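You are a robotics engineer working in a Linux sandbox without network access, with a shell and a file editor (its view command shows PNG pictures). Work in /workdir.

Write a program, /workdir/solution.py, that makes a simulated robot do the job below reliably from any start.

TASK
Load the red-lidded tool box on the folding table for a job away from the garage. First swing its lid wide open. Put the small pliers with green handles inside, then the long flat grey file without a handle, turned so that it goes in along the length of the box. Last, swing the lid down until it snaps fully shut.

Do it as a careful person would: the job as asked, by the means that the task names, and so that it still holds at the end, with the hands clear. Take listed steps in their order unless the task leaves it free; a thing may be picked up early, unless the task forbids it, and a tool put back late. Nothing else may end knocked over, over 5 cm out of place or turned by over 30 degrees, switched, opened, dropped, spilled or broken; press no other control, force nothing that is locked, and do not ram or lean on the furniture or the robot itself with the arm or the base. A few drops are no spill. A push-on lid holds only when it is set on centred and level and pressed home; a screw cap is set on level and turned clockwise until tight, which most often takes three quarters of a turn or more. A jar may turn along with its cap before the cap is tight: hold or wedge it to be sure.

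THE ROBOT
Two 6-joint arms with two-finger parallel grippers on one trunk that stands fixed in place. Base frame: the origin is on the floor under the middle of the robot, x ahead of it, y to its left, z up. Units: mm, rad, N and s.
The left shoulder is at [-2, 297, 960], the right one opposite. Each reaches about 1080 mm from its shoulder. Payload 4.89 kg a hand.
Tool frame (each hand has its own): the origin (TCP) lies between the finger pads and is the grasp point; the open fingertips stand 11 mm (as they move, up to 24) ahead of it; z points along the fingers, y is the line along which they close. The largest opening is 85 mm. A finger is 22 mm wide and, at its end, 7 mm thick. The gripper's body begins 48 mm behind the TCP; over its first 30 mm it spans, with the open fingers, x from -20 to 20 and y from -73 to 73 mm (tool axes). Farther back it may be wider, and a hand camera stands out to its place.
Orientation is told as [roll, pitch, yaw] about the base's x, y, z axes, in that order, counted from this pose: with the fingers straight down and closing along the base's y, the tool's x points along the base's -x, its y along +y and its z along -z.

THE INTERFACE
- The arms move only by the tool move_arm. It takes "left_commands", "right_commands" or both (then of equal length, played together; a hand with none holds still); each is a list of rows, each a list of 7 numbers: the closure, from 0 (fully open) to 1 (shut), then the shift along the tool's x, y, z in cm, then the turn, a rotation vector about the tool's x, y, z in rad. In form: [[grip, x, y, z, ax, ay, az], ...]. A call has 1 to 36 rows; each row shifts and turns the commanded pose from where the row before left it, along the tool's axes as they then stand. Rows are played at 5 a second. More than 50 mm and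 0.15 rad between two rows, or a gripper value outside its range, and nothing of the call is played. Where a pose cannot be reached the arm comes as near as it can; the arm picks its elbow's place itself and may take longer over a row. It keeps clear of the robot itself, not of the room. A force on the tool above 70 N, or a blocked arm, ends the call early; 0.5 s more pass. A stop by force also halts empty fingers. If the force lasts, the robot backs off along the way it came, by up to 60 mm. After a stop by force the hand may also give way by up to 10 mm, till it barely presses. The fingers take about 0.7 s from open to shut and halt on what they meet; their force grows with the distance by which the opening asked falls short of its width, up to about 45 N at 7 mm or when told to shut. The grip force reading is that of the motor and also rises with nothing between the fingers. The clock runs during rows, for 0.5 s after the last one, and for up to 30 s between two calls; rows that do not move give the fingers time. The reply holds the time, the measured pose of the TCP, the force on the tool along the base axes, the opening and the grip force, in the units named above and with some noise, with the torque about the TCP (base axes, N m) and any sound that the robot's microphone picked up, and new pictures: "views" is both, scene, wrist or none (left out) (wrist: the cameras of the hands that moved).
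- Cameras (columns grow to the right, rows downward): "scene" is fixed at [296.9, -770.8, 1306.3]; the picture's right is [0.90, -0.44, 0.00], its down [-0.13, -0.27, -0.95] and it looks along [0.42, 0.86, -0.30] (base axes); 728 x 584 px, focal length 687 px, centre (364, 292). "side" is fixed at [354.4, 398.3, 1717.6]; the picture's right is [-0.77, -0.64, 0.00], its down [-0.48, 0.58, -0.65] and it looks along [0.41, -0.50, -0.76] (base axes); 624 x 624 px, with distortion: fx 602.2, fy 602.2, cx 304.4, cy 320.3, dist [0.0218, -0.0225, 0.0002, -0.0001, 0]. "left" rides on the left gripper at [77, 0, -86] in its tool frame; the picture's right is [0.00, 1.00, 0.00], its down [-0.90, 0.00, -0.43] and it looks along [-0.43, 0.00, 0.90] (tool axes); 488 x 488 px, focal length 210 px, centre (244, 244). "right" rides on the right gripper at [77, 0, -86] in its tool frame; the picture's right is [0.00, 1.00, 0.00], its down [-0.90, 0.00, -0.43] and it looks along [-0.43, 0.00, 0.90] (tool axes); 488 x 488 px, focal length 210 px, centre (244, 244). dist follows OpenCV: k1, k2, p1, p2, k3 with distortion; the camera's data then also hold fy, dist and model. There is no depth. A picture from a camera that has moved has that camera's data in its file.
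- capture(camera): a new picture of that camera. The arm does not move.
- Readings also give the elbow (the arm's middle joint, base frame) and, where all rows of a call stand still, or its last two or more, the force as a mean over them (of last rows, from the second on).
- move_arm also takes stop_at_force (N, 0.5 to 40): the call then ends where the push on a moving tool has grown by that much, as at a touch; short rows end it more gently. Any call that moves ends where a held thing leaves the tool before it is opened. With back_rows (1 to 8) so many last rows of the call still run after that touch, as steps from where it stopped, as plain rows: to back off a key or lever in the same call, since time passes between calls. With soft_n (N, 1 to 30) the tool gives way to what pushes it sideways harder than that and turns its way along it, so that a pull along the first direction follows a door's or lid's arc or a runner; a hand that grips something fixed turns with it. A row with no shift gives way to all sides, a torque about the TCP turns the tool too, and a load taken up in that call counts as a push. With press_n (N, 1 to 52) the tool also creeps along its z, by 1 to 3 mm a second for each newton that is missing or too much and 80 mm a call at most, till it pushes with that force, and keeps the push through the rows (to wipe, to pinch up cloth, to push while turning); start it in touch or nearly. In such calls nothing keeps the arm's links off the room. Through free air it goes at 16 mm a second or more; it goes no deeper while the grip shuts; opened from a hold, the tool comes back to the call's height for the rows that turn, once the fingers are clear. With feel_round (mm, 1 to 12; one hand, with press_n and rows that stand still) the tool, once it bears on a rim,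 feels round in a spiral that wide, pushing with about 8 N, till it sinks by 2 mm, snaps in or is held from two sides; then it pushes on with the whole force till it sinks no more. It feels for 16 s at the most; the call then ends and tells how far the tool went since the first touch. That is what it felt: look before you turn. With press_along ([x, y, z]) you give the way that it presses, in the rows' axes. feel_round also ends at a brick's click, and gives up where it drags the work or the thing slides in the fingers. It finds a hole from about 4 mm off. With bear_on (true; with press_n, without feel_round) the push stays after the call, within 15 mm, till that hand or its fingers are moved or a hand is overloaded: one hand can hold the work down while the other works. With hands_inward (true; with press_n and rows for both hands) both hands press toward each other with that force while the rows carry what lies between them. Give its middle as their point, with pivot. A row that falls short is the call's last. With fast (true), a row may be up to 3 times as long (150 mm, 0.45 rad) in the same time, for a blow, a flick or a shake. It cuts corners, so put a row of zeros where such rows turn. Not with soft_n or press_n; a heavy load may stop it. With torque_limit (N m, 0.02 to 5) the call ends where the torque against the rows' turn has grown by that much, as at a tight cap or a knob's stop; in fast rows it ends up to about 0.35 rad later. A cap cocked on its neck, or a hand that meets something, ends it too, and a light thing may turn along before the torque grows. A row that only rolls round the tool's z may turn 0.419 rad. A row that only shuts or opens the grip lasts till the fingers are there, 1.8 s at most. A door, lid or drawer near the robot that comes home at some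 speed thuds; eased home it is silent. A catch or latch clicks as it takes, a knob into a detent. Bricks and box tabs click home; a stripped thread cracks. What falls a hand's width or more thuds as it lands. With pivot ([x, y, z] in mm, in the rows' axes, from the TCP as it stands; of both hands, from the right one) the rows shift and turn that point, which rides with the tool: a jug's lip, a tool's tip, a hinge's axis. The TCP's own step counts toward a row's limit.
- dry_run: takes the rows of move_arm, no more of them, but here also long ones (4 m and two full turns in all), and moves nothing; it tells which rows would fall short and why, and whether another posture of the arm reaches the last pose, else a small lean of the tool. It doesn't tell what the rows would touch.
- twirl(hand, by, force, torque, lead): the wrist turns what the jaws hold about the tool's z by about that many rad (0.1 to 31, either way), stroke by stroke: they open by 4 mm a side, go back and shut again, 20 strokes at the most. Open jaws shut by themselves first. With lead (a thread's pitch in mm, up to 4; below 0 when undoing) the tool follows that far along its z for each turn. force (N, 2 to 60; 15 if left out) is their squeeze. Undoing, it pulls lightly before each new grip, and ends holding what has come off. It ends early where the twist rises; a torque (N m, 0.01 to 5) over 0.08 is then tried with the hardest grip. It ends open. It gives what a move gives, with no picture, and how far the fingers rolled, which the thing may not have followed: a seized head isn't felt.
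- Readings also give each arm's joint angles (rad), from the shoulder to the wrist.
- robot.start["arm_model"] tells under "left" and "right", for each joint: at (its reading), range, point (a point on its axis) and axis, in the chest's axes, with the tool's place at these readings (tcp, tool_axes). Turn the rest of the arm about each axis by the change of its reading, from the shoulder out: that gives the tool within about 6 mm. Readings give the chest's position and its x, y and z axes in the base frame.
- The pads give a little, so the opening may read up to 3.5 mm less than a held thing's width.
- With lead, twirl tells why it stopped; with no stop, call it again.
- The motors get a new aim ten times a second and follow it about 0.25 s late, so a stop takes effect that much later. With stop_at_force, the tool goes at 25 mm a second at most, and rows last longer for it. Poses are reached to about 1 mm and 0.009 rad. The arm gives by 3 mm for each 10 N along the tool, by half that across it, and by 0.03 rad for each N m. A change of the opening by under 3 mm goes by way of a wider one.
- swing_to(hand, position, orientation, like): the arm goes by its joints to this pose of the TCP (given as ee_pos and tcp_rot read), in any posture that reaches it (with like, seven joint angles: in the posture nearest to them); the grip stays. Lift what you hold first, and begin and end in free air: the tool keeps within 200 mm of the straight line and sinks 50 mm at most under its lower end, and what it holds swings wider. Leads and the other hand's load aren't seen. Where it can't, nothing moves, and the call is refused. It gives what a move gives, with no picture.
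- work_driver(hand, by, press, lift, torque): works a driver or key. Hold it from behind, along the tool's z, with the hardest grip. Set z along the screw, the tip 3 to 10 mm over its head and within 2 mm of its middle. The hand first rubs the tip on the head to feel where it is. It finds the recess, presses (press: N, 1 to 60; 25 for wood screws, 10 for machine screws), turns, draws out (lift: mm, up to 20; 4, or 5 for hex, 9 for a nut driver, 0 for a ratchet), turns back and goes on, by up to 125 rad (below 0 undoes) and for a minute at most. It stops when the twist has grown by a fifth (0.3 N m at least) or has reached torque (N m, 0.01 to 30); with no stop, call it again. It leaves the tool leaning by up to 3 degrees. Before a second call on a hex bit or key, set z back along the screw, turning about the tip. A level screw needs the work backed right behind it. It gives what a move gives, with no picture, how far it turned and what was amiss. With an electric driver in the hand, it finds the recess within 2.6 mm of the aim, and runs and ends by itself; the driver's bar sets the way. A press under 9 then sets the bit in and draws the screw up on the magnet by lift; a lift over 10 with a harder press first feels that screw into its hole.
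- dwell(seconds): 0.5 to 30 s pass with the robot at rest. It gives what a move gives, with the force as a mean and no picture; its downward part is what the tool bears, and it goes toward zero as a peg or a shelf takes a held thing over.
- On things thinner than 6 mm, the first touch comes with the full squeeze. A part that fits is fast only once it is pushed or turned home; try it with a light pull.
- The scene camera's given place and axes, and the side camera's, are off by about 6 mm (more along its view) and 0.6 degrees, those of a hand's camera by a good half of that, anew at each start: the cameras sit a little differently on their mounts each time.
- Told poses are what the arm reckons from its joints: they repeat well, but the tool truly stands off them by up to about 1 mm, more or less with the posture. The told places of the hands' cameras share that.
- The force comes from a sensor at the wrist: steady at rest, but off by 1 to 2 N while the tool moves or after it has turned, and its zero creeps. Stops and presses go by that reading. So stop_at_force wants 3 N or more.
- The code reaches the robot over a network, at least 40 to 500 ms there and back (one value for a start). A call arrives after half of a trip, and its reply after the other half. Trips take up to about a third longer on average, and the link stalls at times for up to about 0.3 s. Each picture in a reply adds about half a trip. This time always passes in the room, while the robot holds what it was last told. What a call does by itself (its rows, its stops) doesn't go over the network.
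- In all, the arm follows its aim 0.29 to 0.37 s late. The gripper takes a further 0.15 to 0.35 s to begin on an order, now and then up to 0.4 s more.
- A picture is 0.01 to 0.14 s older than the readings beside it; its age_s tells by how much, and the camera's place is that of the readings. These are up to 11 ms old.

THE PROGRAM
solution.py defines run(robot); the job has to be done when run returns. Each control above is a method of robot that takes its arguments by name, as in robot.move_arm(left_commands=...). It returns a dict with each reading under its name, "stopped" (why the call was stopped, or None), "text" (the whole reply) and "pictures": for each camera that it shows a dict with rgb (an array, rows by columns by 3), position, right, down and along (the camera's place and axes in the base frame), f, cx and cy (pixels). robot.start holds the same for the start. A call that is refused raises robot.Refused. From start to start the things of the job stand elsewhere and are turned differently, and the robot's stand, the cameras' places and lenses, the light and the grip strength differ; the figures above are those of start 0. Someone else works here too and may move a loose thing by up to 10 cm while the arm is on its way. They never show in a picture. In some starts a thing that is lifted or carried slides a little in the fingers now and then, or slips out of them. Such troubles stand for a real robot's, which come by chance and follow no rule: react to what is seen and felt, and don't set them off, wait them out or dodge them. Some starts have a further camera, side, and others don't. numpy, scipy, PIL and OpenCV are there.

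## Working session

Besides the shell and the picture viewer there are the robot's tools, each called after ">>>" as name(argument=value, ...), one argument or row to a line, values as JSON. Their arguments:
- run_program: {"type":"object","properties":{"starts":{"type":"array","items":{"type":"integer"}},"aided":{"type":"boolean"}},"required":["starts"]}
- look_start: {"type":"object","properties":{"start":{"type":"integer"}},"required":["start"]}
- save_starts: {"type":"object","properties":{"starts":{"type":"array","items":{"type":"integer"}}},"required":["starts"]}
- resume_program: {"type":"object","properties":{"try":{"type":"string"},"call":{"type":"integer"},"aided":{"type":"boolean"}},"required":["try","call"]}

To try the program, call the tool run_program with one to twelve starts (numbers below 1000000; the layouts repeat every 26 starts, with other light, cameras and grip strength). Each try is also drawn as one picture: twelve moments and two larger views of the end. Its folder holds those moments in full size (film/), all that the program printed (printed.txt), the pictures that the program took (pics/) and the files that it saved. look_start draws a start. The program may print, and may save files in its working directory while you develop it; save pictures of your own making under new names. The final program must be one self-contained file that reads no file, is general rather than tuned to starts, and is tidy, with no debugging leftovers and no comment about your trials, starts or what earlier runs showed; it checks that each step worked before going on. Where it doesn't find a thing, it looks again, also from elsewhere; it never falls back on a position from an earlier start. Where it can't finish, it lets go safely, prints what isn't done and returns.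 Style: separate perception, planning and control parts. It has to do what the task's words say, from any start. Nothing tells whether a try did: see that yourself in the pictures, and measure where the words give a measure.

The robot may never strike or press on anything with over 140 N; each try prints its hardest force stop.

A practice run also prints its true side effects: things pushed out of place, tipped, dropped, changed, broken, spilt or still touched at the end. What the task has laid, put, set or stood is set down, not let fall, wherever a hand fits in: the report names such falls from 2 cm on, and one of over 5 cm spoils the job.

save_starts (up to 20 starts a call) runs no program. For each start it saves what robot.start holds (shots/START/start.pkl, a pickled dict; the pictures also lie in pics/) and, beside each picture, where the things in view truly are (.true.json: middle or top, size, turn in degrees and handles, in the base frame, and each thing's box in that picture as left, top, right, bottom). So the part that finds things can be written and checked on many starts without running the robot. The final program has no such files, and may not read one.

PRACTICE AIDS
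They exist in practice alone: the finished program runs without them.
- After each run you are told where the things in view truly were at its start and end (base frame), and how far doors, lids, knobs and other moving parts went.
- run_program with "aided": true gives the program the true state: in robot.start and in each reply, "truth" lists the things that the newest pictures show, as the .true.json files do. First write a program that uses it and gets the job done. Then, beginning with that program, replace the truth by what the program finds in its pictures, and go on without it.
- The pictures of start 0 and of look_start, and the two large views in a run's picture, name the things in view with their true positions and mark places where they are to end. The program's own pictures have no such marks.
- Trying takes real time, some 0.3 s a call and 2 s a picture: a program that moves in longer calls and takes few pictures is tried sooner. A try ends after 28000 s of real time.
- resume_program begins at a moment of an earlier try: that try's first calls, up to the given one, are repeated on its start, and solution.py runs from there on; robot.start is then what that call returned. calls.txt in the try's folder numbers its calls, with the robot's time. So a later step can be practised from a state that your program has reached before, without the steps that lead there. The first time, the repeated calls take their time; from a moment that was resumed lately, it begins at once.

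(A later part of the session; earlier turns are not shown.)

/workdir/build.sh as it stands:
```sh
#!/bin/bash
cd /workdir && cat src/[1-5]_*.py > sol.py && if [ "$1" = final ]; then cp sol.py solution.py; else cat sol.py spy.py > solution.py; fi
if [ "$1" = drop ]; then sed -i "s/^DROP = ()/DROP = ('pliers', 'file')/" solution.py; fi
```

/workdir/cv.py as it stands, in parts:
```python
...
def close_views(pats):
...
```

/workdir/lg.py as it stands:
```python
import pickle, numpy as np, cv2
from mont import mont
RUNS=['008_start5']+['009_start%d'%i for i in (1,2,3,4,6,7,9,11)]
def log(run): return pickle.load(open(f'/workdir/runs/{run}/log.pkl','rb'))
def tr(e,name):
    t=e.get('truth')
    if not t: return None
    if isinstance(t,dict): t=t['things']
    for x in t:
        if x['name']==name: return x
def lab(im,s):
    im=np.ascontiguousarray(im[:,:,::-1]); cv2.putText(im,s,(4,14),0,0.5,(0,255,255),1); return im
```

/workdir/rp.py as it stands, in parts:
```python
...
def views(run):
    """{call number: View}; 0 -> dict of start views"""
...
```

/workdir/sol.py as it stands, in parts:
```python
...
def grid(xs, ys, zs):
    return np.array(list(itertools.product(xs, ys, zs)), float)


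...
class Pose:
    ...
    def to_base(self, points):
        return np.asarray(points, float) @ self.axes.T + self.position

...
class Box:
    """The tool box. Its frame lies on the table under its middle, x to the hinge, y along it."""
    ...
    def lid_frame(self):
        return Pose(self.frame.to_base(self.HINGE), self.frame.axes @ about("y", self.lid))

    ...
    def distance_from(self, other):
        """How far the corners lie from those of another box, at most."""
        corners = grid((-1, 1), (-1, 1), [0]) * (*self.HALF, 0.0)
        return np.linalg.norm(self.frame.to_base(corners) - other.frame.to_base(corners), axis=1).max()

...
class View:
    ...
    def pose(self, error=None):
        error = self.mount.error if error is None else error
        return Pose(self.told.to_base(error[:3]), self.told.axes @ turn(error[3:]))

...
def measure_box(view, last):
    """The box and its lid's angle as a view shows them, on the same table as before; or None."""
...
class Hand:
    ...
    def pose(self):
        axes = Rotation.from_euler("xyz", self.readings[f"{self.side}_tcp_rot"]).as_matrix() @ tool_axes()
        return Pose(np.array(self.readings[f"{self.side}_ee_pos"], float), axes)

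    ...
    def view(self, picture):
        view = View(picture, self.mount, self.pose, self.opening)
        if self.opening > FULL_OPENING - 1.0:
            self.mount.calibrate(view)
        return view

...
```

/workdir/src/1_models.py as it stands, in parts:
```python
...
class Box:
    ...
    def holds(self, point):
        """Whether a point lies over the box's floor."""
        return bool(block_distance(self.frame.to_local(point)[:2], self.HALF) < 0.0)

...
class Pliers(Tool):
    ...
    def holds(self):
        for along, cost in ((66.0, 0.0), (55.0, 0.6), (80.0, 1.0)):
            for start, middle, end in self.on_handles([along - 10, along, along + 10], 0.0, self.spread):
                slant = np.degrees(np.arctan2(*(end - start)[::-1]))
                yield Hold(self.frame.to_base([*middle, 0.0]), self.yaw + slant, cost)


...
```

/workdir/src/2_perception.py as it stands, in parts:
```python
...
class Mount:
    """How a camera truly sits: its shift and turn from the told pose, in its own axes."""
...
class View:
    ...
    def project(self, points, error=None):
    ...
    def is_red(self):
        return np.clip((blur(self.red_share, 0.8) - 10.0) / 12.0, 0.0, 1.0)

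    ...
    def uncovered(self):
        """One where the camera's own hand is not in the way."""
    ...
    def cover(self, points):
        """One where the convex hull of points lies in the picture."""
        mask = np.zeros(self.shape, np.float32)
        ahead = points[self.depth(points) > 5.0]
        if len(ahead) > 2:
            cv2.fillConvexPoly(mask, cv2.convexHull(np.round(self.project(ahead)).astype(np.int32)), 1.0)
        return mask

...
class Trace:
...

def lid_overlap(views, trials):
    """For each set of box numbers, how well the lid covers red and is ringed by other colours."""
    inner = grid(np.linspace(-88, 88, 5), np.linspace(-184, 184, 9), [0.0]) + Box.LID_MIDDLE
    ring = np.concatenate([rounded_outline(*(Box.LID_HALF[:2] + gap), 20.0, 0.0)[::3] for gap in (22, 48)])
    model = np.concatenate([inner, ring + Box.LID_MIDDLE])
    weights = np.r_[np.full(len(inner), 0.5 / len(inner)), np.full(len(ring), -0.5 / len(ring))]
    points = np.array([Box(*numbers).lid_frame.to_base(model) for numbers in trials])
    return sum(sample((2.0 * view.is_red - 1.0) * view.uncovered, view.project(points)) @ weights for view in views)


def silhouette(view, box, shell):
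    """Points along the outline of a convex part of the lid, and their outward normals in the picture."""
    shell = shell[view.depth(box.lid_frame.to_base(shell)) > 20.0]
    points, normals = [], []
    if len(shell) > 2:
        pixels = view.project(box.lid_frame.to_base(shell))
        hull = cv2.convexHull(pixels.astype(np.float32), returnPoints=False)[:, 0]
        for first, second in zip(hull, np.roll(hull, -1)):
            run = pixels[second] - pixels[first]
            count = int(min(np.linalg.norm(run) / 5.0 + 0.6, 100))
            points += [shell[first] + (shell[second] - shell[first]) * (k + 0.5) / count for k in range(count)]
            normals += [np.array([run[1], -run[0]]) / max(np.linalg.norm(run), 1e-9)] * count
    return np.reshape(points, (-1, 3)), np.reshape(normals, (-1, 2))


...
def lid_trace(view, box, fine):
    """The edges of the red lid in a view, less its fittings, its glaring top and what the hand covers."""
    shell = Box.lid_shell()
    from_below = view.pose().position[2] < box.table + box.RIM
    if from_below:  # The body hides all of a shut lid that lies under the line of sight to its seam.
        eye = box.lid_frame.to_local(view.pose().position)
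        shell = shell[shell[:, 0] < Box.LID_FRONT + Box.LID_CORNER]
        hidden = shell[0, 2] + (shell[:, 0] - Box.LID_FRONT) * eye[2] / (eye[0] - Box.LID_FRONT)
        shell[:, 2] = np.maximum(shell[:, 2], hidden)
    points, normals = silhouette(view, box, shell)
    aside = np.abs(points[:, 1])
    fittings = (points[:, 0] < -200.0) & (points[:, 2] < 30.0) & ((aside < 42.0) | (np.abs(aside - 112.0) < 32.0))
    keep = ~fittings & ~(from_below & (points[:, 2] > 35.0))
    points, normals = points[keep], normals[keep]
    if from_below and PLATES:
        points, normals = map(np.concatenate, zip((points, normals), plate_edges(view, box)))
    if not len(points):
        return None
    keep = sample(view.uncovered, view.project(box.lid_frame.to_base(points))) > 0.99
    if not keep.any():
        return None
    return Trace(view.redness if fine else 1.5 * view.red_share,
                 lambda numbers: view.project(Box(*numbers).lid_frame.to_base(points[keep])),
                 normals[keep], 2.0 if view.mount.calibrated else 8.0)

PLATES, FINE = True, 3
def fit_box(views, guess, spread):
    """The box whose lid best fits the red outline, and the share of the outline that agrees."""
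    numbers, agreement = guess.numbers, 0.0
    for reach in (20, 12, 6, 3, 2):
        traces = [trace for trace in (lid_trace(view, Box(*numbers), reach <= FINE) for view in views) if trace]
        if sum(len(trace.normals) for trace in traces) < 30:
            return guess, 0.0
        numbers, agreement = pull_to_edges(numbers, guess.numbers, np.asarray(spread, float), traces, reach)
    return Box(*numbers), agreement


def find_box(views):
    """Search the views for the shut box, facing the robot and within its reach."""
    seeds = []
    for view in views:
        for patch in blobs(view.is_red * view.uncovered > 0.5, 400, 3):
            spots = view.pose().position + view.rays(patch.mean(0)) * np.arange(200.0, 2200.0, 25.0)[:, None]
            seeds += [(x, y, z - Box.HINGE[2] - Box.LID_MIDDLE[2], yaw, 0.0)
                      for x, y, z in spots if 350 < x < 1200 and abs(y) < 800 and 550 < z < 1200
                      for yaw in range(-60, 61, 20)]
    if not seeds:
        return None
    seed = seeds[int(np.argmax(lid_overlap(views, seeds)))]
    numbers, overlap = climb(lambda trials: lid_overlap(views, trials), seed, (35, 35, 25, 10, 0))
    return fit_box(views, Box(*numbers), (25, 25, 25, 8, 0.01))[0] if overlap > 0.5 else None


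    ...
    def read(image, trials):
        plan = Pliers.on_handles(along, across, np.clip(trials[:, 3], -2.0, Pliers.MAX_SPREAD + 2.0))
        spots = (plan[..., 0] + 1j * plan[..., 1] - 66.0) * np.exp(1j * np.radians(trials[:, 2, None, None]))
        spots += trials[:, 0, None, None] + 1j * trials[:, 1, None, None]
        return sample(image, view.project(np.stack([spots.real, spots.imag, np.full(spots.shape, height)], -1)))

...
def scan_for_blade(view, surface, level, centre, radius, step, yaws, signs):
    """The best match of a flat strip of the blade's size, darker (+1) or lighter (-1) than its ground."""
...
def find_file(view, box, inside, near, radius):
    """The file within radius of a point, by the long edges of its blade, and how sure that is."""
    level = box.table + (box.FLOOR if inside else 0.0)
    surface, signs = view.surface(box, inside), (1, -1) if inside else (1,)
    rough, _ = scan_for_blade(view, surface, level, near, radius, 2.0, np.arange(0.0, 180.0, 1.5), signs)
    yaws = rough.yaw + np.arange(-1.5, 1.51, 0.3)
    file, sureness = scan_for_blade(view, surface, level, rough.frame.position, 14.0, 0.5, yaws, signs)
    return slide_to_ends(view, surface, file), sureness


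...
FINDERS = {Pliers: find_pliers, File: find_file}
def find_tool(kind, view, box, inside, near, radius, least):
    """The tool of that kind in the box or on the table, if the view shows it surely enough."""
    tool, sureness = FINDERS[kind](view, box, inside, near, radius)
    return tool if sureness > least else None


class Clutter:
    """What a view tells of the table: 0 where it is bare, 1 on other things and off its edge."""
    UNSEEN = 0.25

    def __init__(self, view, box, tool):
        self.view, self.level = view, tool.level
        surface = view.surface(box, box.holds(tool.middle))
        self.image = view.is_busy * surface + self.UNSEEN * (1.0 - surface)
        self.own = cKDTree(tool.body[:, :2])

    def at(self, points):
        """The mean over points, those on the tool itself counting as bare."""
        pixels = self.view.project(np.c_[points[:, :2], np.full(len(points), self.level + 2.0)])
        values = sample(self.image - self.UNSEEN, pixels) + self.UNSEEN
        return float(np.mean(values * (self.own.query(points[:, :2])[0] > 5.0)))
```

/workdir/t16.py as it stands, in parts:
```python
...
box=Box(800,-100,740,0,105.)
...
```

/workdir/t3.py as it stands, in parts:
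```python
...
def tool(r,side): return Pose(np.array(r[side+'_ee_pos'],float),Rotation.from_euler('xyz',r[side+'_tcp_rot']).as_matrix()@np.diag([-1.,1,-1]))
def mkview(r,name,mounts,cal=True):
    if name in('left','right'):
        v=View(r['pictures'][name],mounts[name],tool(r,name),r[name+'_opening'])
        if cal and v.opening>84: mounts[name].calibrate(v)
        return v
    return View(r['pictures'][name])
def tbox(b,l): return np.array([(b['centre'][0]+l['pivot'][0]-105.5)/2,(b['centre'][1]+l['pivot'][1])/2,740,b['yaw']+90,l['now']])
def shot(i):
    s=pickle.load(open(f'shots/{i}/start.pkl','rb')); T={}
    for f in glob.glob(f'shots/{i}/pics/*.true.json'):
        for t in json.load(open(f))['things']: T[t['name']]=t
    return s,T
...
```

```bash
cd /workdir && python - <<'E'
import re
p='src/2_perception.py'; s=open(p).read()
s=s.replace("    if from_below and PLATES:\n","    if from_below:\n")
s=s.replace("\nPLATES, FINE = True, 3\ndef fit_box","\n\ndef fit_box")
s=s.replace("reach <= FINE","reach <= 3")
s=s.replace('''    surface, signs = view.surface(box, inside), (1, -1) if inside else (1,)
    rough, _ = scan_for_blade(view, surface, level, near, radius, 2.0, np.arange(0.0, 180.0, 1.5), signs)
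''','''    surface, signs = view.surface(box, inside), (1, -1) if inside else (1,)
    slant = 42.0 if inside else 90.0  # It is longer than the box is wide.
    yaws = box.yaw + 90.0 + np.arange(-slant, slant, 1.5)
    rough, _ = scan_for_blade(view, surface, level, near, radius, 2.0, yaws, signs)
''')
s=s.replace('''    """What a view tells of the table: 0 where it is bare, 1 on other things and off its edge."""
    UNSEEN = 0.25

    def __init__(self, view, box, tool):
        self.view, self.level = view, tool.level
        surface = view.surface(box, box.holds(tool.middle))
        self.image = view.is_busy * surface + self.UNSEEN * (1.0 - surface)
''','''    """What a view tells of the ground round a tool: 0 where it is bare, 1 on other things and off its edge."""
    UNSEEN = 0.25

    def __init__(self, view, box, tool, others):
        self.view, self.level = view, tool.level
        surface = view.surface(box, box.holds(tool.middle))
        self.image = view.is_busy * surface + self.UNSEEN * (1.0 - surface)
        for other in others:
            self.image = np.maximum(self.image, view.cover(other.body))
''')
s=s.replace('''    tool, sureness = FINDERS[kind](view, box, inside, near, radius)
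    return tool if sureness > least else None''','''    tool, sureness = FINDERS[kind](view, box, inside, near, radius)
    return tool if sureness > least and box.holds(tool.middle) == inside else None''')
open(p,'w').write(s)
E
./build.sh; cat t3.py | head -40; cat t16.py; ls runs | tail -20; ls shots | wc -l
```

```text
import time, glob, json
from sol import *
from lg import *
def tool(r,side): return Pose(np.array(r[side+'_ee_pos'],float),Rotation.from_euler('xyz',r[side+'_tcp_rot']).as_matrix()@np.diag([-1.,1,-1]))
def mkview(r,name,mounts,cal=True):
    if name in('left','right'):
        v=View(r['pictures'][name],mounts[name],tool(r,name),r[name+'_opening'])
        if cal and v.opening>84: mounts[name].calibrate(v)
        return v
    return View(r['pictures'][name])
def tbox(b,l): return np.array([(b['centre'][0]+l['pivot'][0]-105.5)/2,(b['centre'][1]+l['pivot'][1])/2,740,b['yaw']+90,l['now']])
def shot(i):
    s=pickle.load(open(f'shots/{i}/start.pkl','rb')); T={}
    for f in glob.glob(f'shots/{i}/pics/*.true.json'):
        for t in json.load(open(f))['things']: T[t['name']]=t
    return s,T
if __name__=='__main__':
  for i in range(26):
    s,T=shot(i); M={'left':Mount(),'right':Mount()}
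    t=time.time(); V=[mkview(s,n,M) for n in s['pictures']]
    b=find_box(V); tb=tbox(T['tool box'],T['tool box lid'])
    b2=find_box([v for v,n in zip(V,s['pictures']) if n!='side'])
    print(i,len(V),M['left'].calibrated,M['right'].calibrated,None if b is None else np.round(b.numbers-tb,1),None if b2 is None else np.round(b2.numbers-tb,1),round(time.time()-t,1))
from t10 import *
box=Box(800,-100,740,0,105.)
pl0=Pliers(835,-100,745,90,0)
for x,yaw in ((-81,90),(-76,90),(-70,87),(-50,80),(-30,90),(0,60),(40,90),(60,90),(75,90),(81,90)):
    print('file',x,yaw,plan(File(800+x,-90,745,yaw),box,[pl0])[0])
rng=np.random.default_rng(1); n=0
while n<24:
    p=Pliers(800+rng.uniform(-95,95),-100+rng.uniform(-190,190),745,rng.choice([rng.uniform(-180,180),rng.normal(90,15),rng.normal(-90,15)]),rng.choice([0,0,15]))
    if box.clearance(p.body,True)<0: continue
    n+=1; print('pliers',box.frame.to_local(p.middle)[:2],round(p.yaw),p.spread,round(box.clearance(p.body,True)),plan(p,box,[])[0])
009_start1
009_start11
009_start2
009_start3
009_start4
009_start6
009_start7
009_start9
010_start26
010_start31
011_start27
011_start28
011_start31
011_start33
011_start37
011_start41
012_start34
012_start41
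012_start43
012_start49
26
```

```bash
cd /workdir && python t3.py; cat t10.py; grep -n "drag_clear" runs/012_start*/log.txt | cut -c1-220
```

```text
0 4 True True [-0.4 -1.2  0.  -0.3  0. ] [ 207.8   78.  -147.5  -82.5    0. ] 2.1
1 4 True True [ 2.3 -0.3  1.7 -0.2  0. ] [ 2.6  1.5  1.2 -0.5  0. ] 1.8
2 4 True True [ 1.6  1.2 -2.7  0.   0. ] [ 1.9  1.2 -2.8  0.   0. ] 1.6
3 4 True True [-0.8 -0.6  0.5  0.7  0. ] [ 3.2  1.1 -3.1  0.5  0. ] 1.8
4 4 True True [ 0.6  1.6 -0.9 -0.3  0. ] [ 0.3  1.7 -0.  -0.4  0. ] 1.8
5 4 True True [-0.3 -0.6  2.1  0.4 -0. ] [ 0.  -0.8  2.2  0.5 -0. ] 1.9
6 4 True True [ 3.6 -5.5 -1.2  0.3 -0. ] [ 2.6 -3.3 -0.3  0.3  0. ] 1.9
7 4 True True [-4.5  2.   5.3  0.5  0. ] [-3.   1.1  3.7  0.5  0. ] 2.0
8 4 True True [ 4.1 -1.8 -0.8  0.2  0. ] [ 6.9 -2.6 -3.4  0.2 -0. ] 2.0
9 4 True True [4.7 0.6 1.1 0.1 0. ] [4.7 0.5 1.2 0.  0. ] 1.9
10 4 True True [ 2.7  0.2 -0.5 -0.3  0. ] [ 2.6  0.1 -0.5 -0.3  0. ] 1.8
11 4 True True [ 3.4  1.8 -0.9  0.   0. ] [ 3.1  1.8 -0.9 -0.   0. ] 1.7
12 4 True True [-0.3  1.   1.3  0.6  0. ] [-1.8  1.2  2.9  0.6  0. ] 2.0
13 4 True True [ 1.2 -1.5 -1.   0.2  0. ] [ 1.4 -1.2 -1.   0.2  0. ] 1.9
14 4 True True [ 3.6 -1.  -1.6  0.2  0. ] [ 4.7 -1.6 -2.8  0.2 -0. ] 1.8
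15 4 True True [ 7.1 -1.4 -1.6 -0.3 -0. ] [ 5.5 -1.8 -0.9 -0.9 -0. ] 2.1
16 4 True True [ 3.2 -1.2 -5.2  0.   0. ] [ 7.3 -2.7 -9.1 -0.4 -0. ] 1.9
17 4 True True [-0.4 -0.4 -1.8  0.1  0. ] [ 3.9 -1.8 -5.5  0.   0. ] 1.8
18 4 True True [ 2.4  2.   0.7 -0.1 -0. ] [ 3.1  2.   0.5 -0.1  0. ] 1.8
19 4 True True [ 5.2 -3.1 -1.3  0.3  0. ] [ 4.4 -3.1 -0.8  0.1  0. ] 2.0
20 4 True True [-1.2 -5.4  4.9  0.8 -0. ] [-2.6  1.2  6.   0.3 -0. ] 2.0
21 4 True True [ 1.2  3.9  1.  -0.2  0. ] [ 1.3  4.   1.1 -0.2  0. ] 1.8
22 4 True True [1.9 1.8 1.  0.2 0. ] [1.9 2.  1.  0.2 0. ] 1.8
23 4 True True [ 4.4 -5.8 -4.7  0.2  0. ] [ 5.8 -3.9 -6.   0.1  0. ] 2.0
24 4 True True [-0.9 -0.2  0.1 -0.2 -0. ] [-1.2 -0.1 -0.1 -0.4 -0. ] 2.0
25 4 True True [-1.9  1.5  4.8  0.5  0. ] [-1.5  1.8  4.8  0.4  0. ] 2.2
from t3 import *
import sys
np.set_printoptions(suppress=True,linewidth=200,precision=1)
class NoClutter:
    def at(self,p): return 0.0
def plan(tool_,box,cont):
    line=''; t0=time.time(); g=plan_grasps(tool_,box,NoClutter())
    if not g:
        sh=freeing_shift(tool_,box,NoClutter()); pr=None if sh is None else plan_press(tool_,box,sh)
        if pr is None: return f' NO WAY {sh}',None
        line+=f' DRAG {sh} h{pr.heading:.0f} p{np.degrees(np.arcsin((about("z",-pr.heading)@pr.axes)[0,2])):.0f} room{approach_clearance(box,pr,tool_.STRADDLE):.0f}'
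        tool_=tool_.shifted(sh); g=plan_grasps(tool_,box,NoClutter())
    for gi,g0 in enumerate(g[:6]):
        p=plan_placements(tool_,g0,box,cont)
        if p: break
    else: return line+' NO PLACE',None
    w=plan_carry(tool_,g0,p[0],box)
    line+=f" {tool_.NAME} g{gi} at{box.frame.to_local(g0.hold.point)[:2]} h{g0.pose.heading:.0f} c{g0.cost:.1f} -> {box.frame.to_local(p[0].pose.position)} h{p[0].pose.heading:.0f} c{p[0].cost:.1f} {time.time()-t0:.1f}s|"
    return line,p[0].tool
if __name__=='__main__':
  for i in range(int(sys.argv[1]),int(sys.argv[2])):
    s,T=shot(i); tb=tbox(T['tool box'],T['tool box lid']); box=Box(*tb[:4],105.)
    t=T['small pliers']; c=np.array(t['centre']); j=c+about('z',t['yaw'])@[-40,-4.5,0]
    pl=Pliers(j[0],j[1],740,t['yaw'],0)
    t=T['flat file']; c=np.array(t['centre'])+about('z',t['yaw'])@[-25,0,0]; fl=File(c[0],c[1],740,t['yaw'])
    a,laid=plan(pl,box,[]); b,_=plan(fl,box,[laid]); print(i,a,b)
runs/012_start34/log.txt:93:78 stow/drag_clear t=164.1 r n=5 p=[727.1, -140.6, 924.9] F=[0.3, -0.6, -1.0] o=50.5  
runs/012_start34/log.txt:94:79 stow/drag_clear/creep t=170.8 r n=15 p=[732.8, -140.9, 786.2] F=[-0.9, 0.1, -0.2] o=50.5  
runs/012_start34/log.txt:95:80 stow/drag_clear/touch t=173.2 r n=6 p=[726.4, -140.9, 772.2] F=[-0.2, -0.2, 1.4] o=50.5 stopped in row 6 (right hand): the force on the tool changed by as much as was asked; the  
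runs/012_start34/log.txt:96:81 stow/drag_clear/drag t=176.1 r n=10 p=[761.8, -141.2, 772.2] F=[-3.5, -1.0, 7.7] o=50.5  
runs/012_start34/log.txt:97:82 stow/drag_clear t=178.6 r n=8 p=[762.7, -141.1, 921.8] F=[0.1, 0.0, -0.4] o=50.5  
runs/012_start41/log.txt:47:39 stow/drag_clear t=89.1 r n=6 p=[710.3, -108.9, 924.8] F=[-0.4, -0.4, -1.6] o=29.9  
runs/012_start41/log.txt:48:40 stow/drag_clear/creep t=95.4 r n=14 p=[717.8, -107.7, 795.8] F=[0.3, 0.9, 0.7] o=29.9  
runs/012_start41/log.txt:49:41 stow/drag_clear/touch t=97.8 r n=7 p=[710.0, -107.7, 781.3] F=[1.9, 0.1, 2.6] o=29.9  
runs/012_start41/log.txt:50:42 stow/drag_clear t=100.1 r n=7 p=[709.1, -107.4, 922.6] F=[0.7, -0.9, -0.6] o=29.9  
runs/012_start41/log.txt:55:46 stow/drag_clear t=106.8 r n=6 p=[710.7, -107.8, 924.1] F=[0.4, 0.0, -0.3] o=29.9  
runs/012_start41/log.txt:56:47 stow/drag_clear/creep t=113.2 r n=14 p=[717.7, -108.9, 795.1] F=[-0.5, -0.1, -0.7] o=29.9  
runs/012_start41/log.txt:57:48 stow/drag_clear/touch t=115.3 r n=6 p=[710.9, -108.5, 781.6] F=[1.5, -0.8, 3.2] o=30.2  
runs/012_start41/log.txt:58:49 stow/drag_clear t=117.7 r n=7 p=[710.8, -108.7, 923.1] F=[0.1, 0.8, 0.2] o=29.9  
runs/012_start41/log.txt:63:53 stow/drag_clear t=124.7 r n=6 p=[709.6, -108.0, 923.8] F=[1.4, 0.3, 0.5] o=29.5  
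runs/012_start41/log.txt:64:54 stow/drag_clear/creep t=130.9 r n=14 p=[714.9, -108.1, 796.5] F=[-1.2, -0.1, 0.3] o=29.5  
runs/012_start41/log.txt:65:55 stow/drag_clear/touch t=133.3 r n=6 p=[709.4, -107.3, 781.6] F=[0.5, -0.9, 0.6] o=29.5 stopped in row 6 (right hand): the force on the tool changed by as much as was asked; the  
runs/012_start41/log.txt:66:56 stow/drag_clear/drag t=135.7 r n=7 p=[725.2, -119.9, 781.6] F=[-0.8, 0.5, 6.9] o=29.9  
runs/012_start41/log.txt:67:57 stow/drag_clear t=138.0 r n=7 p=[725.0, -120.1, 920.9] F=[0.8, -0.1, -0.6] o=29.5  
runs/012_start41/log.txt:118:101 stow/drag_clear t=232.7 r n=6 p=[694.2, -162.4, 923.8] F=[0.1, 1.7, -2.7] o=50.0  
runs/012_start41/log.txt:119:102 stow/drag_clear/creep t=239.3 r n=15 p=[699.8, -161.2, 786.4] F=[0.6, -0.1, -0.7] o=50.0  
runs/012_start41/log.txt:120:103 stow/drag_clear/touch t=241.0 r n=7 p=[697.2, -162.0, 781.7] F=[-0.3, -0.3, 0.0] o=50.0 stopped in row 5 (right hand): the force on the tool changed by as much as was asked; the  
runs/012_start41/log.txt:121:104 stow/drag_clear/drag t=245.0 r n=15 p=[753.0, -158.7, 775.3] F=[-3.6, -0.8, 7.6] o=50.4  
runs/012_start41/log.txt:122:105 stow/drag_clear t=247.3 r n=7 p=[753.3, -159.5, 921.0] F=[-0.5, 0.0, 0.7] o=50.0  
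runs/012_start41/log.txt:127:109 stow/drag_clear t=254.5 r n=5 p=[691.0, -164.3, 923.4] F=[0.2, 0.4, 0.2] o=50.0  
runs/012_start41/log.txt:128:110 stow/drag_clear/creep t=261.1 r n=15 p=[696.6, -163.5, 785.6] F=[-0.8, 0.3, -0.5] o=50.0  
runs/012_start41/log.txt:129:111 stow/drag_clear/touch t=263.4 r n=6 p=[691.3, -163.4, 771.7] F=[0.1, -0.7, 2.4] o=50.0 stopped in row 6 (right hand): the force on the tool changed by as much as was asked; the  
runs/012_start41/log.txt:130:112 stow/drag_clear/drag t=267.4 r n=15 p=[746.1, -162.0, 771.3] F=[-1.9, 0.6, 7.4] o=50.4  
runs/012_start41/log.txt:131:113 stow/drag_clear t=269.9 r n=8 p=[746.5, -162.4, 921.0] F=[0.2, 0.1, 0.3] o=50.0  
runs/012_start43/log.txt:73:62 stow/drag_clear t=129.2 r n=4 p=[612.1, 88.2, 922.9] F=[-1.5, 1.3, -0.4] o=50.0  
runs/012_start43/log.txt:74:63 stow/drag_clear/creep t=136.0 r n=16 p=[637.6, 83.6, 780.0] F=[0.3, 0.3, -0.1] o=50.0  
runs/012_start43/log.txt:75:64 stow/drag_clear/touch t=138.2 r n=6 p=[639.6, 83.1, 766.8] F=[-0.3, -0.7, 1.3] o=50.0 stopped in row 6 (right hand): the force on the tool changed by as much as was asked; the  
runs/012_start43/log.txt:76:65 stow/drag_clear/drag t=139.7 r n=4 p=[634.2, 89.8, 766.7] F=[2.2, -2.6, 7.9] o=50.4  
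runs/012_start43/log.txt:77:66 stow/drag_clear t=142.1 r n=8 p=[605.7, 95.8, 919.4] F=[-0.1, -0.4, -0.4] o=50.0  
runs/012_start43/log.txt:104:89 stow/drag_clear t=184.8 r n=5 p=[740.5, -95.4, 923.9] F=[-0.7, 1.7, 0.2] o=50.0  
runs/012_start43/log.txt:105:90 stow/drag_clear/creep t=191.4 r n=15 p=[745.8, -94.9, 784.4] F=[-0.6, 0.4, 0.0] o=50.0  
runs/012_start43/log.txt:106:91 stow/drag_clear/touch t=193.0 r n=6 p=[744.5, -94.7, 781.2] F=[0.5, -0.2, 0.7] o=50.4 stopped in row 4 (right hand): the force on the tool changed by as much as was asked; the  
runs/012_start43/log.txt:107:92 stow/drag_clear/drag t=196.8 r n=15 p=[799.8, -94.3, 779.2] F=[-2.6, -1.1, 7.1] o=50.4  
runs/012_start43/log.txt:108:93 stow/drag_clear t=198.6 r n=7 p=[798.1, -94.7, 871.5] F=[0.3, 0.0, -0.4] o=50.0  
runs/012_start43/log.txt:109:94 stow/drag_clear t=199.6 r n=4 p=[796.4, -94.5, 879.7] F=[-0.1, -0.4, -0.5] o=50.0  
runs/012_start43/log.txt:117:100 stow/drag_clear t=209.9 r n=5 p=[739.6, -96.8, 923.5] F=[-0.2, -0.3, -0.1] o=50.0  
runs/012_start43/log.txt:118:101 stow/drag_clear/creep t=216.4 r n=15 p=[745.6, -96.1, 785.5] F=[-0.4, 0.1, 0.3] o=50.0  
runs/012_start43/log.txt:119:102 stow/drag_clear/touch t=218.7 r n=7 p=[740.6, -97.0, 771.9] F=[0.3, 0.1, -0.1] o=50.4 stopped in row 7 (right hand): the force on the tool changed by as much as was asked; the  
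runs/012_start43/log.txt:120:103 stow/drag_clear/drag t=223.3 r n=19 p=[794.0, -141.0, 771.7] F=[-3.3, 2.0, 7.5] o=51.1  
runs/012_start43/log.txt:121:104 stow/drag_clear t=225.7 r n=8 p=[794.1, -141.8, 919.2] F=[0.1, -0.4, -0.7] o=50.0  
```

```bash
cd /workdir && cat > t19.py <<'E'
from t3 import *
np.set_printoptions(suppress=True,linewidth=200,precision=2)
s,T=shot(0); M={'left':Mount(),'right':Mount()}
V=[mkview(s,n,M) for n in s['pictures'] if n!='side']
tb=tbox(T['tool box'],T['tool box lid'])
print([lid_overlap([v],[tb]) for v in V])
b=find_box(V); print(b,[lid_overlap([v],[b.numbers]) for v in V])
ims=[]
for v in V:
    a=cv2.resize(v.picture['rgb'][...,:3],(400,400)); m=cv2.resize((v.is_red*255).astype(np.uint8),(400,400))
    ims.append(np.vstack([a,np.dstack([m]*3)]))
cv2.imwrite('v/a.png',np.hstack(ims)[...,::-1])
E
python t19.py
```

```text
[array([0.49]), array([0.46]), array([0.41])]
Box(x=np.float64(1033.0986312736118), y=np.float64(-23.964211404338347), table=np.float64(592.4808597527942), yaw=np.float64(-82.45691098531483), lid=np.float64(5.768825583025004e-06)) [array([0.55]), array([0.32]), array([0.57])]
```

View /workdir/v/a.png

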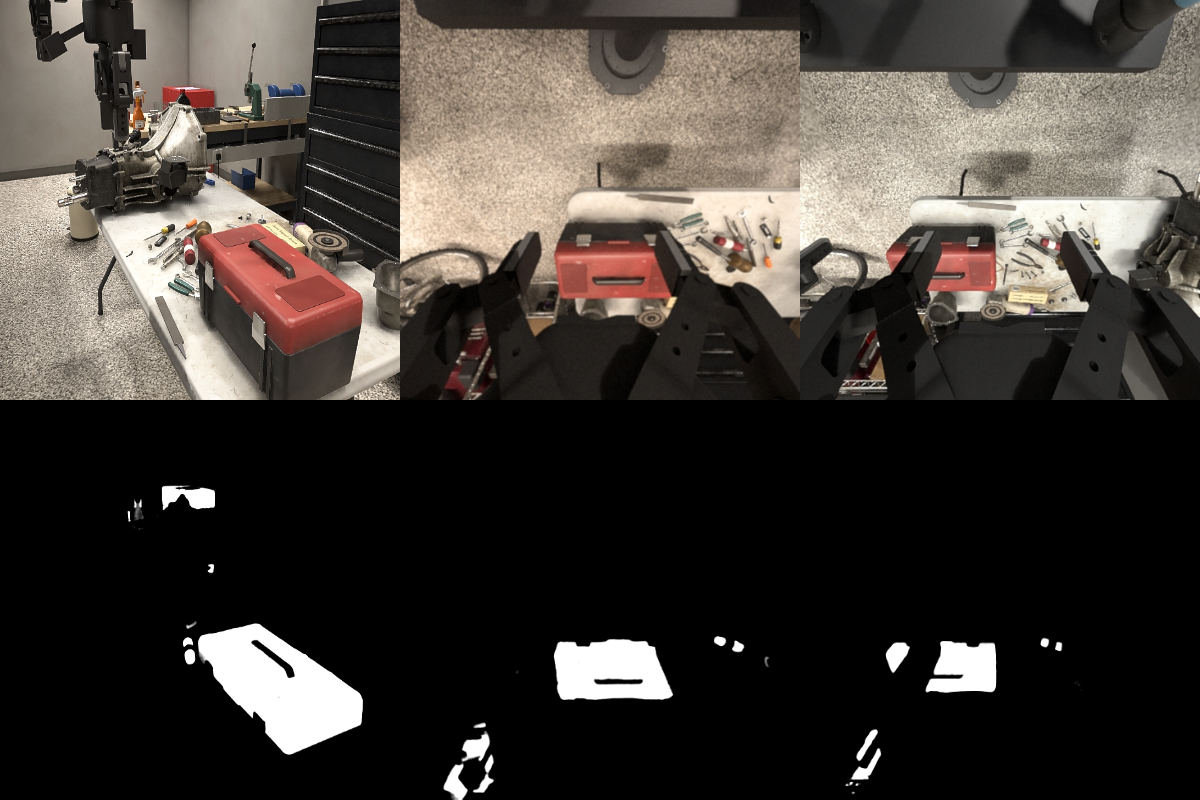

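```bash
cd /workdir && cp sol.py /tmp/sol_old.py && python - <<'E'
p='src/2_perception.py'; s=open(p).read()
a=s.index("def lid_overlap"); b=s.index("def silhouette")
s=s[:a]+'''def lid_overlap(views, trials):
    """For each set of box numbers, the overlap over the union of the lid and all red, summed over views."""
    corners = grid((-1, 1), (-1, 1), (-1, 1)) * (Box.LID_HALF - 3.0) + Box.LID_MIDDLE
    points = np.array([Box(*numbers).lid_frame.to_base(corners) for numbers in trials])
    scores = np.zeros(len(trials))
    for view in views:
        red, shown = view.is_red[::4, ::4] * view.uncovered[::4, ::4], view.uncovered[::4, ::4]
        other, all_red = shown - red, red.sum() + 1.0
        for index, pixels in enumerate(np.clip(view.project(points) / 4.0, -1e3, 1e3)):
            lid = cv2.fillConvexPoly(np.zeros_like(red), cv2.convexHull(np.round(pixels).astype(np.int32)), 1.0)
            scores[index] += np.vdot(lid, red) / (all_red + np.vdot(lid, other))
    return scores


'''+s[b:]
s=s.replace("if overlap > 0.5 else None","if overlap > 0.4 else None")
open(p,'w').write(s)
E
./build.sh; cat > t20.py <<'E'
from t3 import *
np.set_printoptions(suppress=True,linewidth=200,precision=1)
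for i in range(26):
    s,T=shot(i); M={'left':Mount(),'right':Mount()}
    V={n:mkview(s,n,M) for n in s['pictures']}; tb=tbox(T['tool box'],T['tool box lid'])
    line=f'{i} '+' '.join(f'{n[:2]}{lid_overlap([v],[tb])[0]:.2f}' for n,v in V.items()); t=time.time()
    for sub in (('scene','left','right','side'),('scene','left','right'),('scene',),('left','right')):
        b=find_box([V[n] for n in sub])
        line+=' | '+('None' if b is None else f'{np.linalg.norm((b.numbers-tb)[:3]):.0f} {b.yaw-tb[3]:.1f}')
    print(line,round(time.time()-t,1))
E
python t20.py
```

```text
0 sc0.79 ri0.87 le0.82 si0.63 | 6 -0.3 | 6 -0.3 | 12 0.1 | 11 -0.6 2.5
1 sc0.79 ri0.86 le0.80 si0.79 | 3 -0.4 | 3 -0.4 | 10 0.6 | 10 -0.4 2.4
2 sc0.77 ri0.85 le0.83 si0.84 | 4 0.0 | 4 -0.0 | 7 -0.2 | 4 -0.0 2.2
3 sc0.79 ri0.86 le0.80 si0.64 | 1 0.8 | 3 0.6 | 14 -0.9 | 202 -0.5 2.4
4 sc0.72 ri0.82 le0.92 si0.51 | 3 -0.2 | 3 -0.2 | 19 -0.4 | 4 -0.2 2.4
5 sc0.48 ri0.87 le0.82 si0.86 | 2 0.4 | 4 0.4 | 23 0.3 | 7 0.5 2.7
6 sc0.73 ri0.85 le0.88 si0.74 | 7 0.2 | 8 0.2 | 15 1.0 | 11 0.1 2.5
7 sc0.80 ri0.87 le0.81 si0.45 | 5 0.5 | 4 0.5 | 9 -0.4 | 8 0.4 2.7
8 sc0.74 ri0.93 le0.87 si0.54 | 7 0.2 | 8 0.3 | 9 0.8 | 10 0.1 2.5
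9 sc0.47 ri0.84 le0.82 si0.39 | 5 0.1 | 5 0.0 | 24 0.9 | 5 0.1 2.6
10 sc0.74 ri0.83 le0.88 si0.57 | 3 -0.3 | 3 -0.3 | 16 0.3 | 4 -0.3 2.4
11 sc0.82 ri0.83 le0.87 si0.69 | 4 -0.1 | 4 0.0 | 17 0.3 | 4 -0.1 2.4
12 sc0.75 ri0.88 le0.83 si0.69 | 1 0.7 | 6 0.6 | 23 0.1 | 13 0.6 2.6
13 sc0.52 ri0.86 le0.83 si0.83 | 4 0.0 | 3 0.1 | 6 0.8 | 69 0.5 2.6
14 sc0.46 ri0.89 le0.87 si0.90 | 6 0.2 | 8 0.1 | 6 0.5 | 10 -0.0 2.2
15 sc0.82 ri0.89 le0.80 si0.86 | 8 -0.2 | 8 -0.2 | 60 1.7 | 8 -0.3 2.9
16 sc0.47 ri0.88 le0.80 si0.91 | 6 -0.1 | 16 -0.5 | 53 5.4 | 57 -0.1 2.8
17 sc0.48 ri0.86 le0.85 si0.80 | 2 -0.0 | 13 -0.0 | 82 4.7 | 78 0.3 2.6
18 sc0.81 ri0.85 le0.88 si0.90 | 4 -0.1 | 6 0.1 | 10 -0.6 | 9 -0.0 2.3
19 sc0.75 ri0.90 le0.82 si0.52 | 9 0.0 | 10 0.1 | 21 -0.2 | 14 -0.1 2.7
20 sc0.74 ri0.82 le0.85 si0.64 | 3 0.6 | 3 1.3 | 14 -0.0 | 3 0.4 2.8
21 sc0.51 ri0.81 le0.86 si0.61 | 4 -0.2 | 4 -0.2 | 4 -0.0 | 159 -3.5 2.3
22 sc0.70 ri0.89 le0.81 si0.51 | 6 0.1 | 3 0.2 | 22 0.2 | 8 0.0 2.6
23 sc0.77 ri0.86 le0.84 si0.65 | 9 0.2 | 9 0.1 | 10 0.2 | 19 0.3 2.8
24 sc0.78 ri0.94 le0.80 si0.62 | 1 -0.1 | 1 -0.1 | 10 0.9 | 4 -0.2 2.6
25 sc0.71 ri0.89 le0.80 si0.59 | 5 0.4 | 4 0.3 | 12 0.2 | 4 0.3 3.0
```

```bash
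cd /workdir && sed -i 's/numbers, overlap = climb(lambda trials: lid_overlap(views, trials), seed, (35, 35, 25, 10, 0))/numbers, overlap = climb(lambda trials: lid_overlap(views, trials), seed, (35, 35, 25, 10, 0), rounds=14)/' src/2_perception.py && ./build.sh && cat cv.py rp.py t18.py
```

```text
"""collect shut close views with truth"""
from rp import *
import glob, os
def tbox_of(r):
    tr=r.get('truth'); tr=tr['things'] if isinstance(tr,dict) else tr
    T={t['name']:t for t in tr or []}
    if 'tool box' not in T or 'tool box lid' not in T: return None
    b,l=T['tool box'],T['tool box lid']
    return Box((b['centre'][0]+l['pivot'][0]-105.5)/2,(b['centre'][1]+l['pivot'][1])/2,740,b['yaw']+90,l['now'])
def close_views(pats):
    out=[]
    for d in sorted(sum((glob.glob('runs/'+p) for p in pats),[])):
        run=os.path.basename(d)
        if not os.path.exists(d+'/log.txt'): continue
        s,c=load(run)
        if not s.get('truth'): continue
        V=views(run)
        for k,v in V.items():
            if k and v.side=='right':
                tb=tbox_of(c[k-1][2])
                if tb is not None:
                    v.mount=__import__('copy').deepcopy(v.mount); v.mount.brightest=None
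                    out.append((run,k,v,tb))
    return out
"""replay helpers"""
import pickle, sys, numpy as np, cv2
import sol
from sol import *
from mont import mont
from lg import lab
np.set_printoptions(suppress=True,linewidth=200,precision=1)
def load(run): return pickle.load(open(f'/workdir/runs/{run}/calls.pkl','rb'))
def tp(r,side): return Pose(np.array(r[side+'_ee_pos'],float),Rotation.from_euler('xyz',r[side+'_tcp_rot']).as_matrix()@np.diag([-1.,1,-1]))
def views(run):
    """{call number: View}; 0 -> dict of start views"""
    start,calls=load(run); M={'left':Mount(),'right':Mount()}; R=dict(start); V={}
    def mk(side,pic):
        v=View(pic,M[side],tp(R,side),R[side+'_opening']); v.side=side
        if v.opening>84: M[side].calibrate(v)
        return v
    V[0]={n:(mk(n,p) if n in M else View(p)) for n,p in start['pictures'].items()}
    who=[l.split()[1] for l in open(f'/workdir/runs/{run}/log.txt') if l[0].isdigit()]
    for i,(name,kw,r) in enumerate(calls,1):
        if isinstance(r,str): continue
        if name=='move_arm': R.update(r)
        if name=='capture':
            V[i]=mk(kw['camera'],r['pictures'][kw['camera']]); V[i].who=who[i-1]
    return V
def draw(v,pts,im=None,col=(0,255,0)):
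    im=np.ascontiguousarray(v.picture['rgb'][...,:3]).copy() if im is None else im
    for p in v.project(pts[v.depth(pts)>5]):
        if np.abs(p).max()<2000: im[int(np.clip(round(p[1]),0,im.shape[0]-1)),int(np.clip(round(p[0]),0,im.shape[1]-1))]=col
    return im
def tracepts(v,b):
    t=lid_trace(v,b,True); im=v.picture['rgb'][...,:3].copy()
    if t:
        for p in t.locate(b.numbers): cv2.circle(im,(int(round(p[0])),int(round(p[1]))),1,(0,255,0),-1)
    return im
from cv import *
import sol
data=[d for d in close_views(['011*','012*']) if 'check_box' in d[2].who]
def cls(v,tb):
    if tb.lid<1: return 'shut' if v.pose().position[2]<864 else None
    return 'afar' if v.tool.position[0]<tb.x else 'open'
for plates,fine in ((False,99),(True,99),(True,3),(True,0)):
    sol.PLATES,sol.FINE=plates,fine; E={}; rng=np.random.default_rng(0); cnt={}
    for run,k,v,tb in data:
        c=cls(v,tb); cnt[run,c]=cnt.get((run,c),0)+1
        if c is None or cnt[run,c]>2: continue
        last=Box(*(tb.numbers+rng.normal(0,1,5)*(3,3,0.5,0.5,0)))
        m=measure_box(v,last); tab=lambda x: x.lid_frame.to_base(Box.TAB)
        E.setdefault(c,[]).append(np.r_[tab(m)-tab(tb),m.yaw-tb.yaw,m.lid-tb.lid] if m else np.full(5,99))
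    print(plates,fine)
    for c,e in E.items(): e=np.array(e); print('  ',c,len(e),'mean',e.mean(0),'sd',e.std(0),'min',e.min(0),'max',e.max(0))
```

```bash
cd /workdir && cat > t21.py <<'E'
from cv import *
import sol, time
data=[d for d in close_views(['011*','012*']) if 'check_box' in d[2].who]
def cls(v,tb):
    if tb.lid<1: return 'shut' if v.pose().position[2]<864 else 'shut-afar'
    return 'afar' if v.tool.position[0]<tb.x else 'open'
E={}; rng=np.random.default_rng(0); cnt={}; t=time.time()
for run,k,v,tb in data:
    c=cls(v,tb); cnt[run,c]=cnt.get((run,c),0)+1
    if cnt[run,c]>1: continue
    for rep in range(3):
        last=Box(*(tb.numbers+rng.uniform(-1,1,5)*(70,70,0.5,15,0)))
        if rep==2: last=replace(last,lid=105.-last.lid)
        m=measure_box(v,last)
        E.setdefault(c,[]).append('None' if m is None else f'{m.distance_from(tb):.0f}/{m.lid-tb.lid:.0f}')
for c,e in E.items(): print(c,' '.join(e))
print(time.time()-t)
E
python t21.py
```

```text
shut 3/0 3/-0 3/-0 1/0 1/-0 1/-0 3/-0 3/-0 3/-0 2/-0 3/-0 2/-0 2/0 2/-0 2/-0 3/0 2/-0 2/-0 2/0 2/-0 2/-0 3/-0 2/-0 3/-0 2/-0 3/0 3/0
open 3/0 3/0 3/0 2/0 2/0 2/0 3/0 4/0 4/0 6/0 6/0 5/0 3/0 75/0 3/0 1/0 1/0 2/0 4/0 69/0 4/0 2/0 2/0 2/0
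afar 6/0 6/0 6/0 6/0 6/0 6/0 7/0 7/0 7/0 9/0 10/0 9/0 4/0 3/0 3/0 3/0 4/0 4/0 3/0 3/0 3/0 5/0 5/0 6/0
43.587899684906006
```

```bash
cd /workdir && cat > solution.py <<'E'
def run(robot):
    import numpy as np, cv2
    r=robot.dwell(seconds=1)
    print(r['right_ee_pos'], r['right_tcp_rot'], r['right_force'], r['right_torque'])
    for cam in ('right','scene','side'):
        try: r=robot.capture(camera=cam)
        except robot.Refused as e: print(e); continue
        t=r.get('truth'); t=t['things'] if isinstance(t,dict) else t
        print([x for x in t if x['name'] in ('flat file','tool box','small pliers')])
    for i in range(3):
        r=robot.move_arm(right_commands=[[0.41,0,0,0.15,0,0,0],[0.41,0,0,0,0,0,0],[0.41,0,0,0,0,0,0]],views='none')
        print(r['right_ee_pos'], r['right_force'], r['right_torque'])
E
sed -n 88,93p runs/012_start43/calls.txt | cut -c1-150
```

```text
88 181.0 s capture
89 184.8 s move_arm
90 191.4 s move_arm
91 193.0 s move_arm
92 196.8 s move_arm
93 198.6 s move_arm
```

>>> resume_program(
  try="012_start43",
  call=91,
  aided=true,
)

```text
start 43: the program ran to its end; ended at 199 s after 7 calls; force stops 0; side effects: file is still touched; green pliers was dropped, not set down; file was dropped, not set down; small pliers was let fall 14 cm into its place; flat file was let fall 14 cm into its place; picture: runs/013_start43/film.png
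truly, at the start (base frame, mm): tool box lid middle [803.0, -122.0, 907.0], turned to -0.0 degrees (shut 0.0, open 105.0); small pliers middle [722.0, 163.0, 746.0], turned 113.0 degrees; tool box middle [804.0, -122.0, 801.0], turned -89.0 degrees; flat file middle [630.0, 60.0, 742.0], turned -100.0 degrees
truly, at the end (base frame, mm): tool box lid middle [982.0, -120.0, 957.0], turned to 105.0 degrees (shut 0.0, open 105.0); small pliers middle [755.0, -75.0, 750.0], turned 92.0 degrees; tool box middle [807.0, -123.0, 801.0], turned -89.0 degrees; flat file middle [736.0, -123.0, 751.0], turned -84.0 degrees; small pliers handle middle [771.0, -64.0, 750.0], turned to -0.7 degrees (shut 0.0, open -28.0); flange gasket middle [966.0, 48.0, 740.0], turned 180.0 degrees; cover gasket middle [1001.0, 10.0, 740.0], turned 180.0 degrees; eleven millimetre spanner middle [745.0, 207.0, 744.0], turned -72.0 degrees; fifteen millimetre spanner middle [788.0, 189.0, 745.0], turned 110.0 degrees; thirteen millimetre spanner middle [836.0, 180.0, 744.0], turned 92.0 degrees; long bolt middle [1025.0, 140.0, 747.0], turned -6.0 degrees; medium case bolt middle [1001.0, 187.0, 745.0], turned 99.0 degrees; circlip pliers middle [949.0, 252.0, 746.0], turned -120.0 degrees; circlip pliers handle middle [916.0, 254.0, 746.0], turned to -0.0 degrees (shut 0.0, open -28.0); shift finger middle [774.0, 314.0, 744.0], turned -93.0 degrees; short case bolt middle [1022.0, 229.0, 745.0], turned -169.0 degrees
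truly, parts that move: tool box lid turns from 0 (shut) to 105 (open) degrees: -0 at the start, -0 to 105 on the way, 105 at the end; small pliers handle turns from 0 (shut) to -28 (open) degrees: 0 at the start, -0.8 to 0 on the way, -0.7 at the end; grinding disc turns from 0 (shut) to 360 (open) degrees: -0 at the start, -0 to -0 on the way, -0 at the end; locking pliers lever turns from 0 (shut) to -25 (open) degrees: -0 at the start, -0 to -0 on the way, -0 at the end; circlip pliers handle turns from 0 (shut) to -28 (open) degrees: -0 at the start, -0 to -0 on the way, -0 at the end
[744.5, -94.5, 781.4] [-0.004, 0.423, 0.112] [0.5, -0.5, 0.4] [0.07, 0.02, -0.04]
[{'name': 'small pliers', 'centre': [755.0, -75.0, 750.0], 'size': [136.0, 33.0, 12.0], 'yaw': 92.0, 'tilt': 0, 'foot_top_z': [744.0, 756.0]}, {'name': 'tool box', 'centre': [807.0, -123.0, 801.0], 'size': [400.0, 208.0, 123.0], 'yaw': -89.0, 'tilt': 0, 'foot_top_z': [740.0, 863.0]}, {'name': 'flat file', 'centre': [736.0, -122.0, 752.0], 'size': [253.0, 25.0, 4.0], 'yaw': -84.0, 'tilt': 153, 'foot_top_z': [744.0, 759.0]}]
[{'name': 'small pliers', 'centre': [755.0, -75.0, 750.0], 'size': [136.0, 33.0, 12.0], 'yaw': 92.0, 'tilt': 0, 'foot_top_z': [744.0, 756.0]}, {'name': 'tool box', 'centre': [807.0, -123.0, 801.0], 'size': [400.0, 208.0, 123.0], 'yaw': -89.0, 'tilt': 0, 'foot_top_z': [740.0, 863.0]}, {'name': 'flat file', 'centre': [736.0, -122.0, 752.0], 'size': [253.0, 25.0, 4.0], 'yaw': -84.0, 'tilt': 153, 'foot_top_z': [744.0, 759.0]}]
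[{'name': 'small pliers', 'centre': [755.0, -75.0, 750.0], 'size': [136.0, 33.0, 12.0], 'yaw': 92.0, 'tilt': 0, 'foot_top_z': [744.0, 756.0]}, {'name': 'tool box', 'centre': [807.0, -123.0, 801.0], 'size': [400.0, 208.0, 123.0], 'yaw': -89.0, 'tilt': 0, 'foot_top_z': [740.0, 863.0]}, {'name': 'flat file', 'centre': [736.0, -122.0, 752.0], 'size': [253.0, 25.0, 4.0], 'yaw': -84.0, 'tilt': 153, 'foot_top_z': [744.0, 759.0]}]
[744.6, -94.4, 781.3] [0.2, -0.4, 2.6] [0.07, 0.04, -0.04]
[744.5, -94.5, 781.2] [1.4, 0.1, 6.2] [0.08, 0.02, -0.07]
[744.5, -94.6, 781.2] [0.8, 0.0, 8.4] [0.1, -0.01, -0.08]
```

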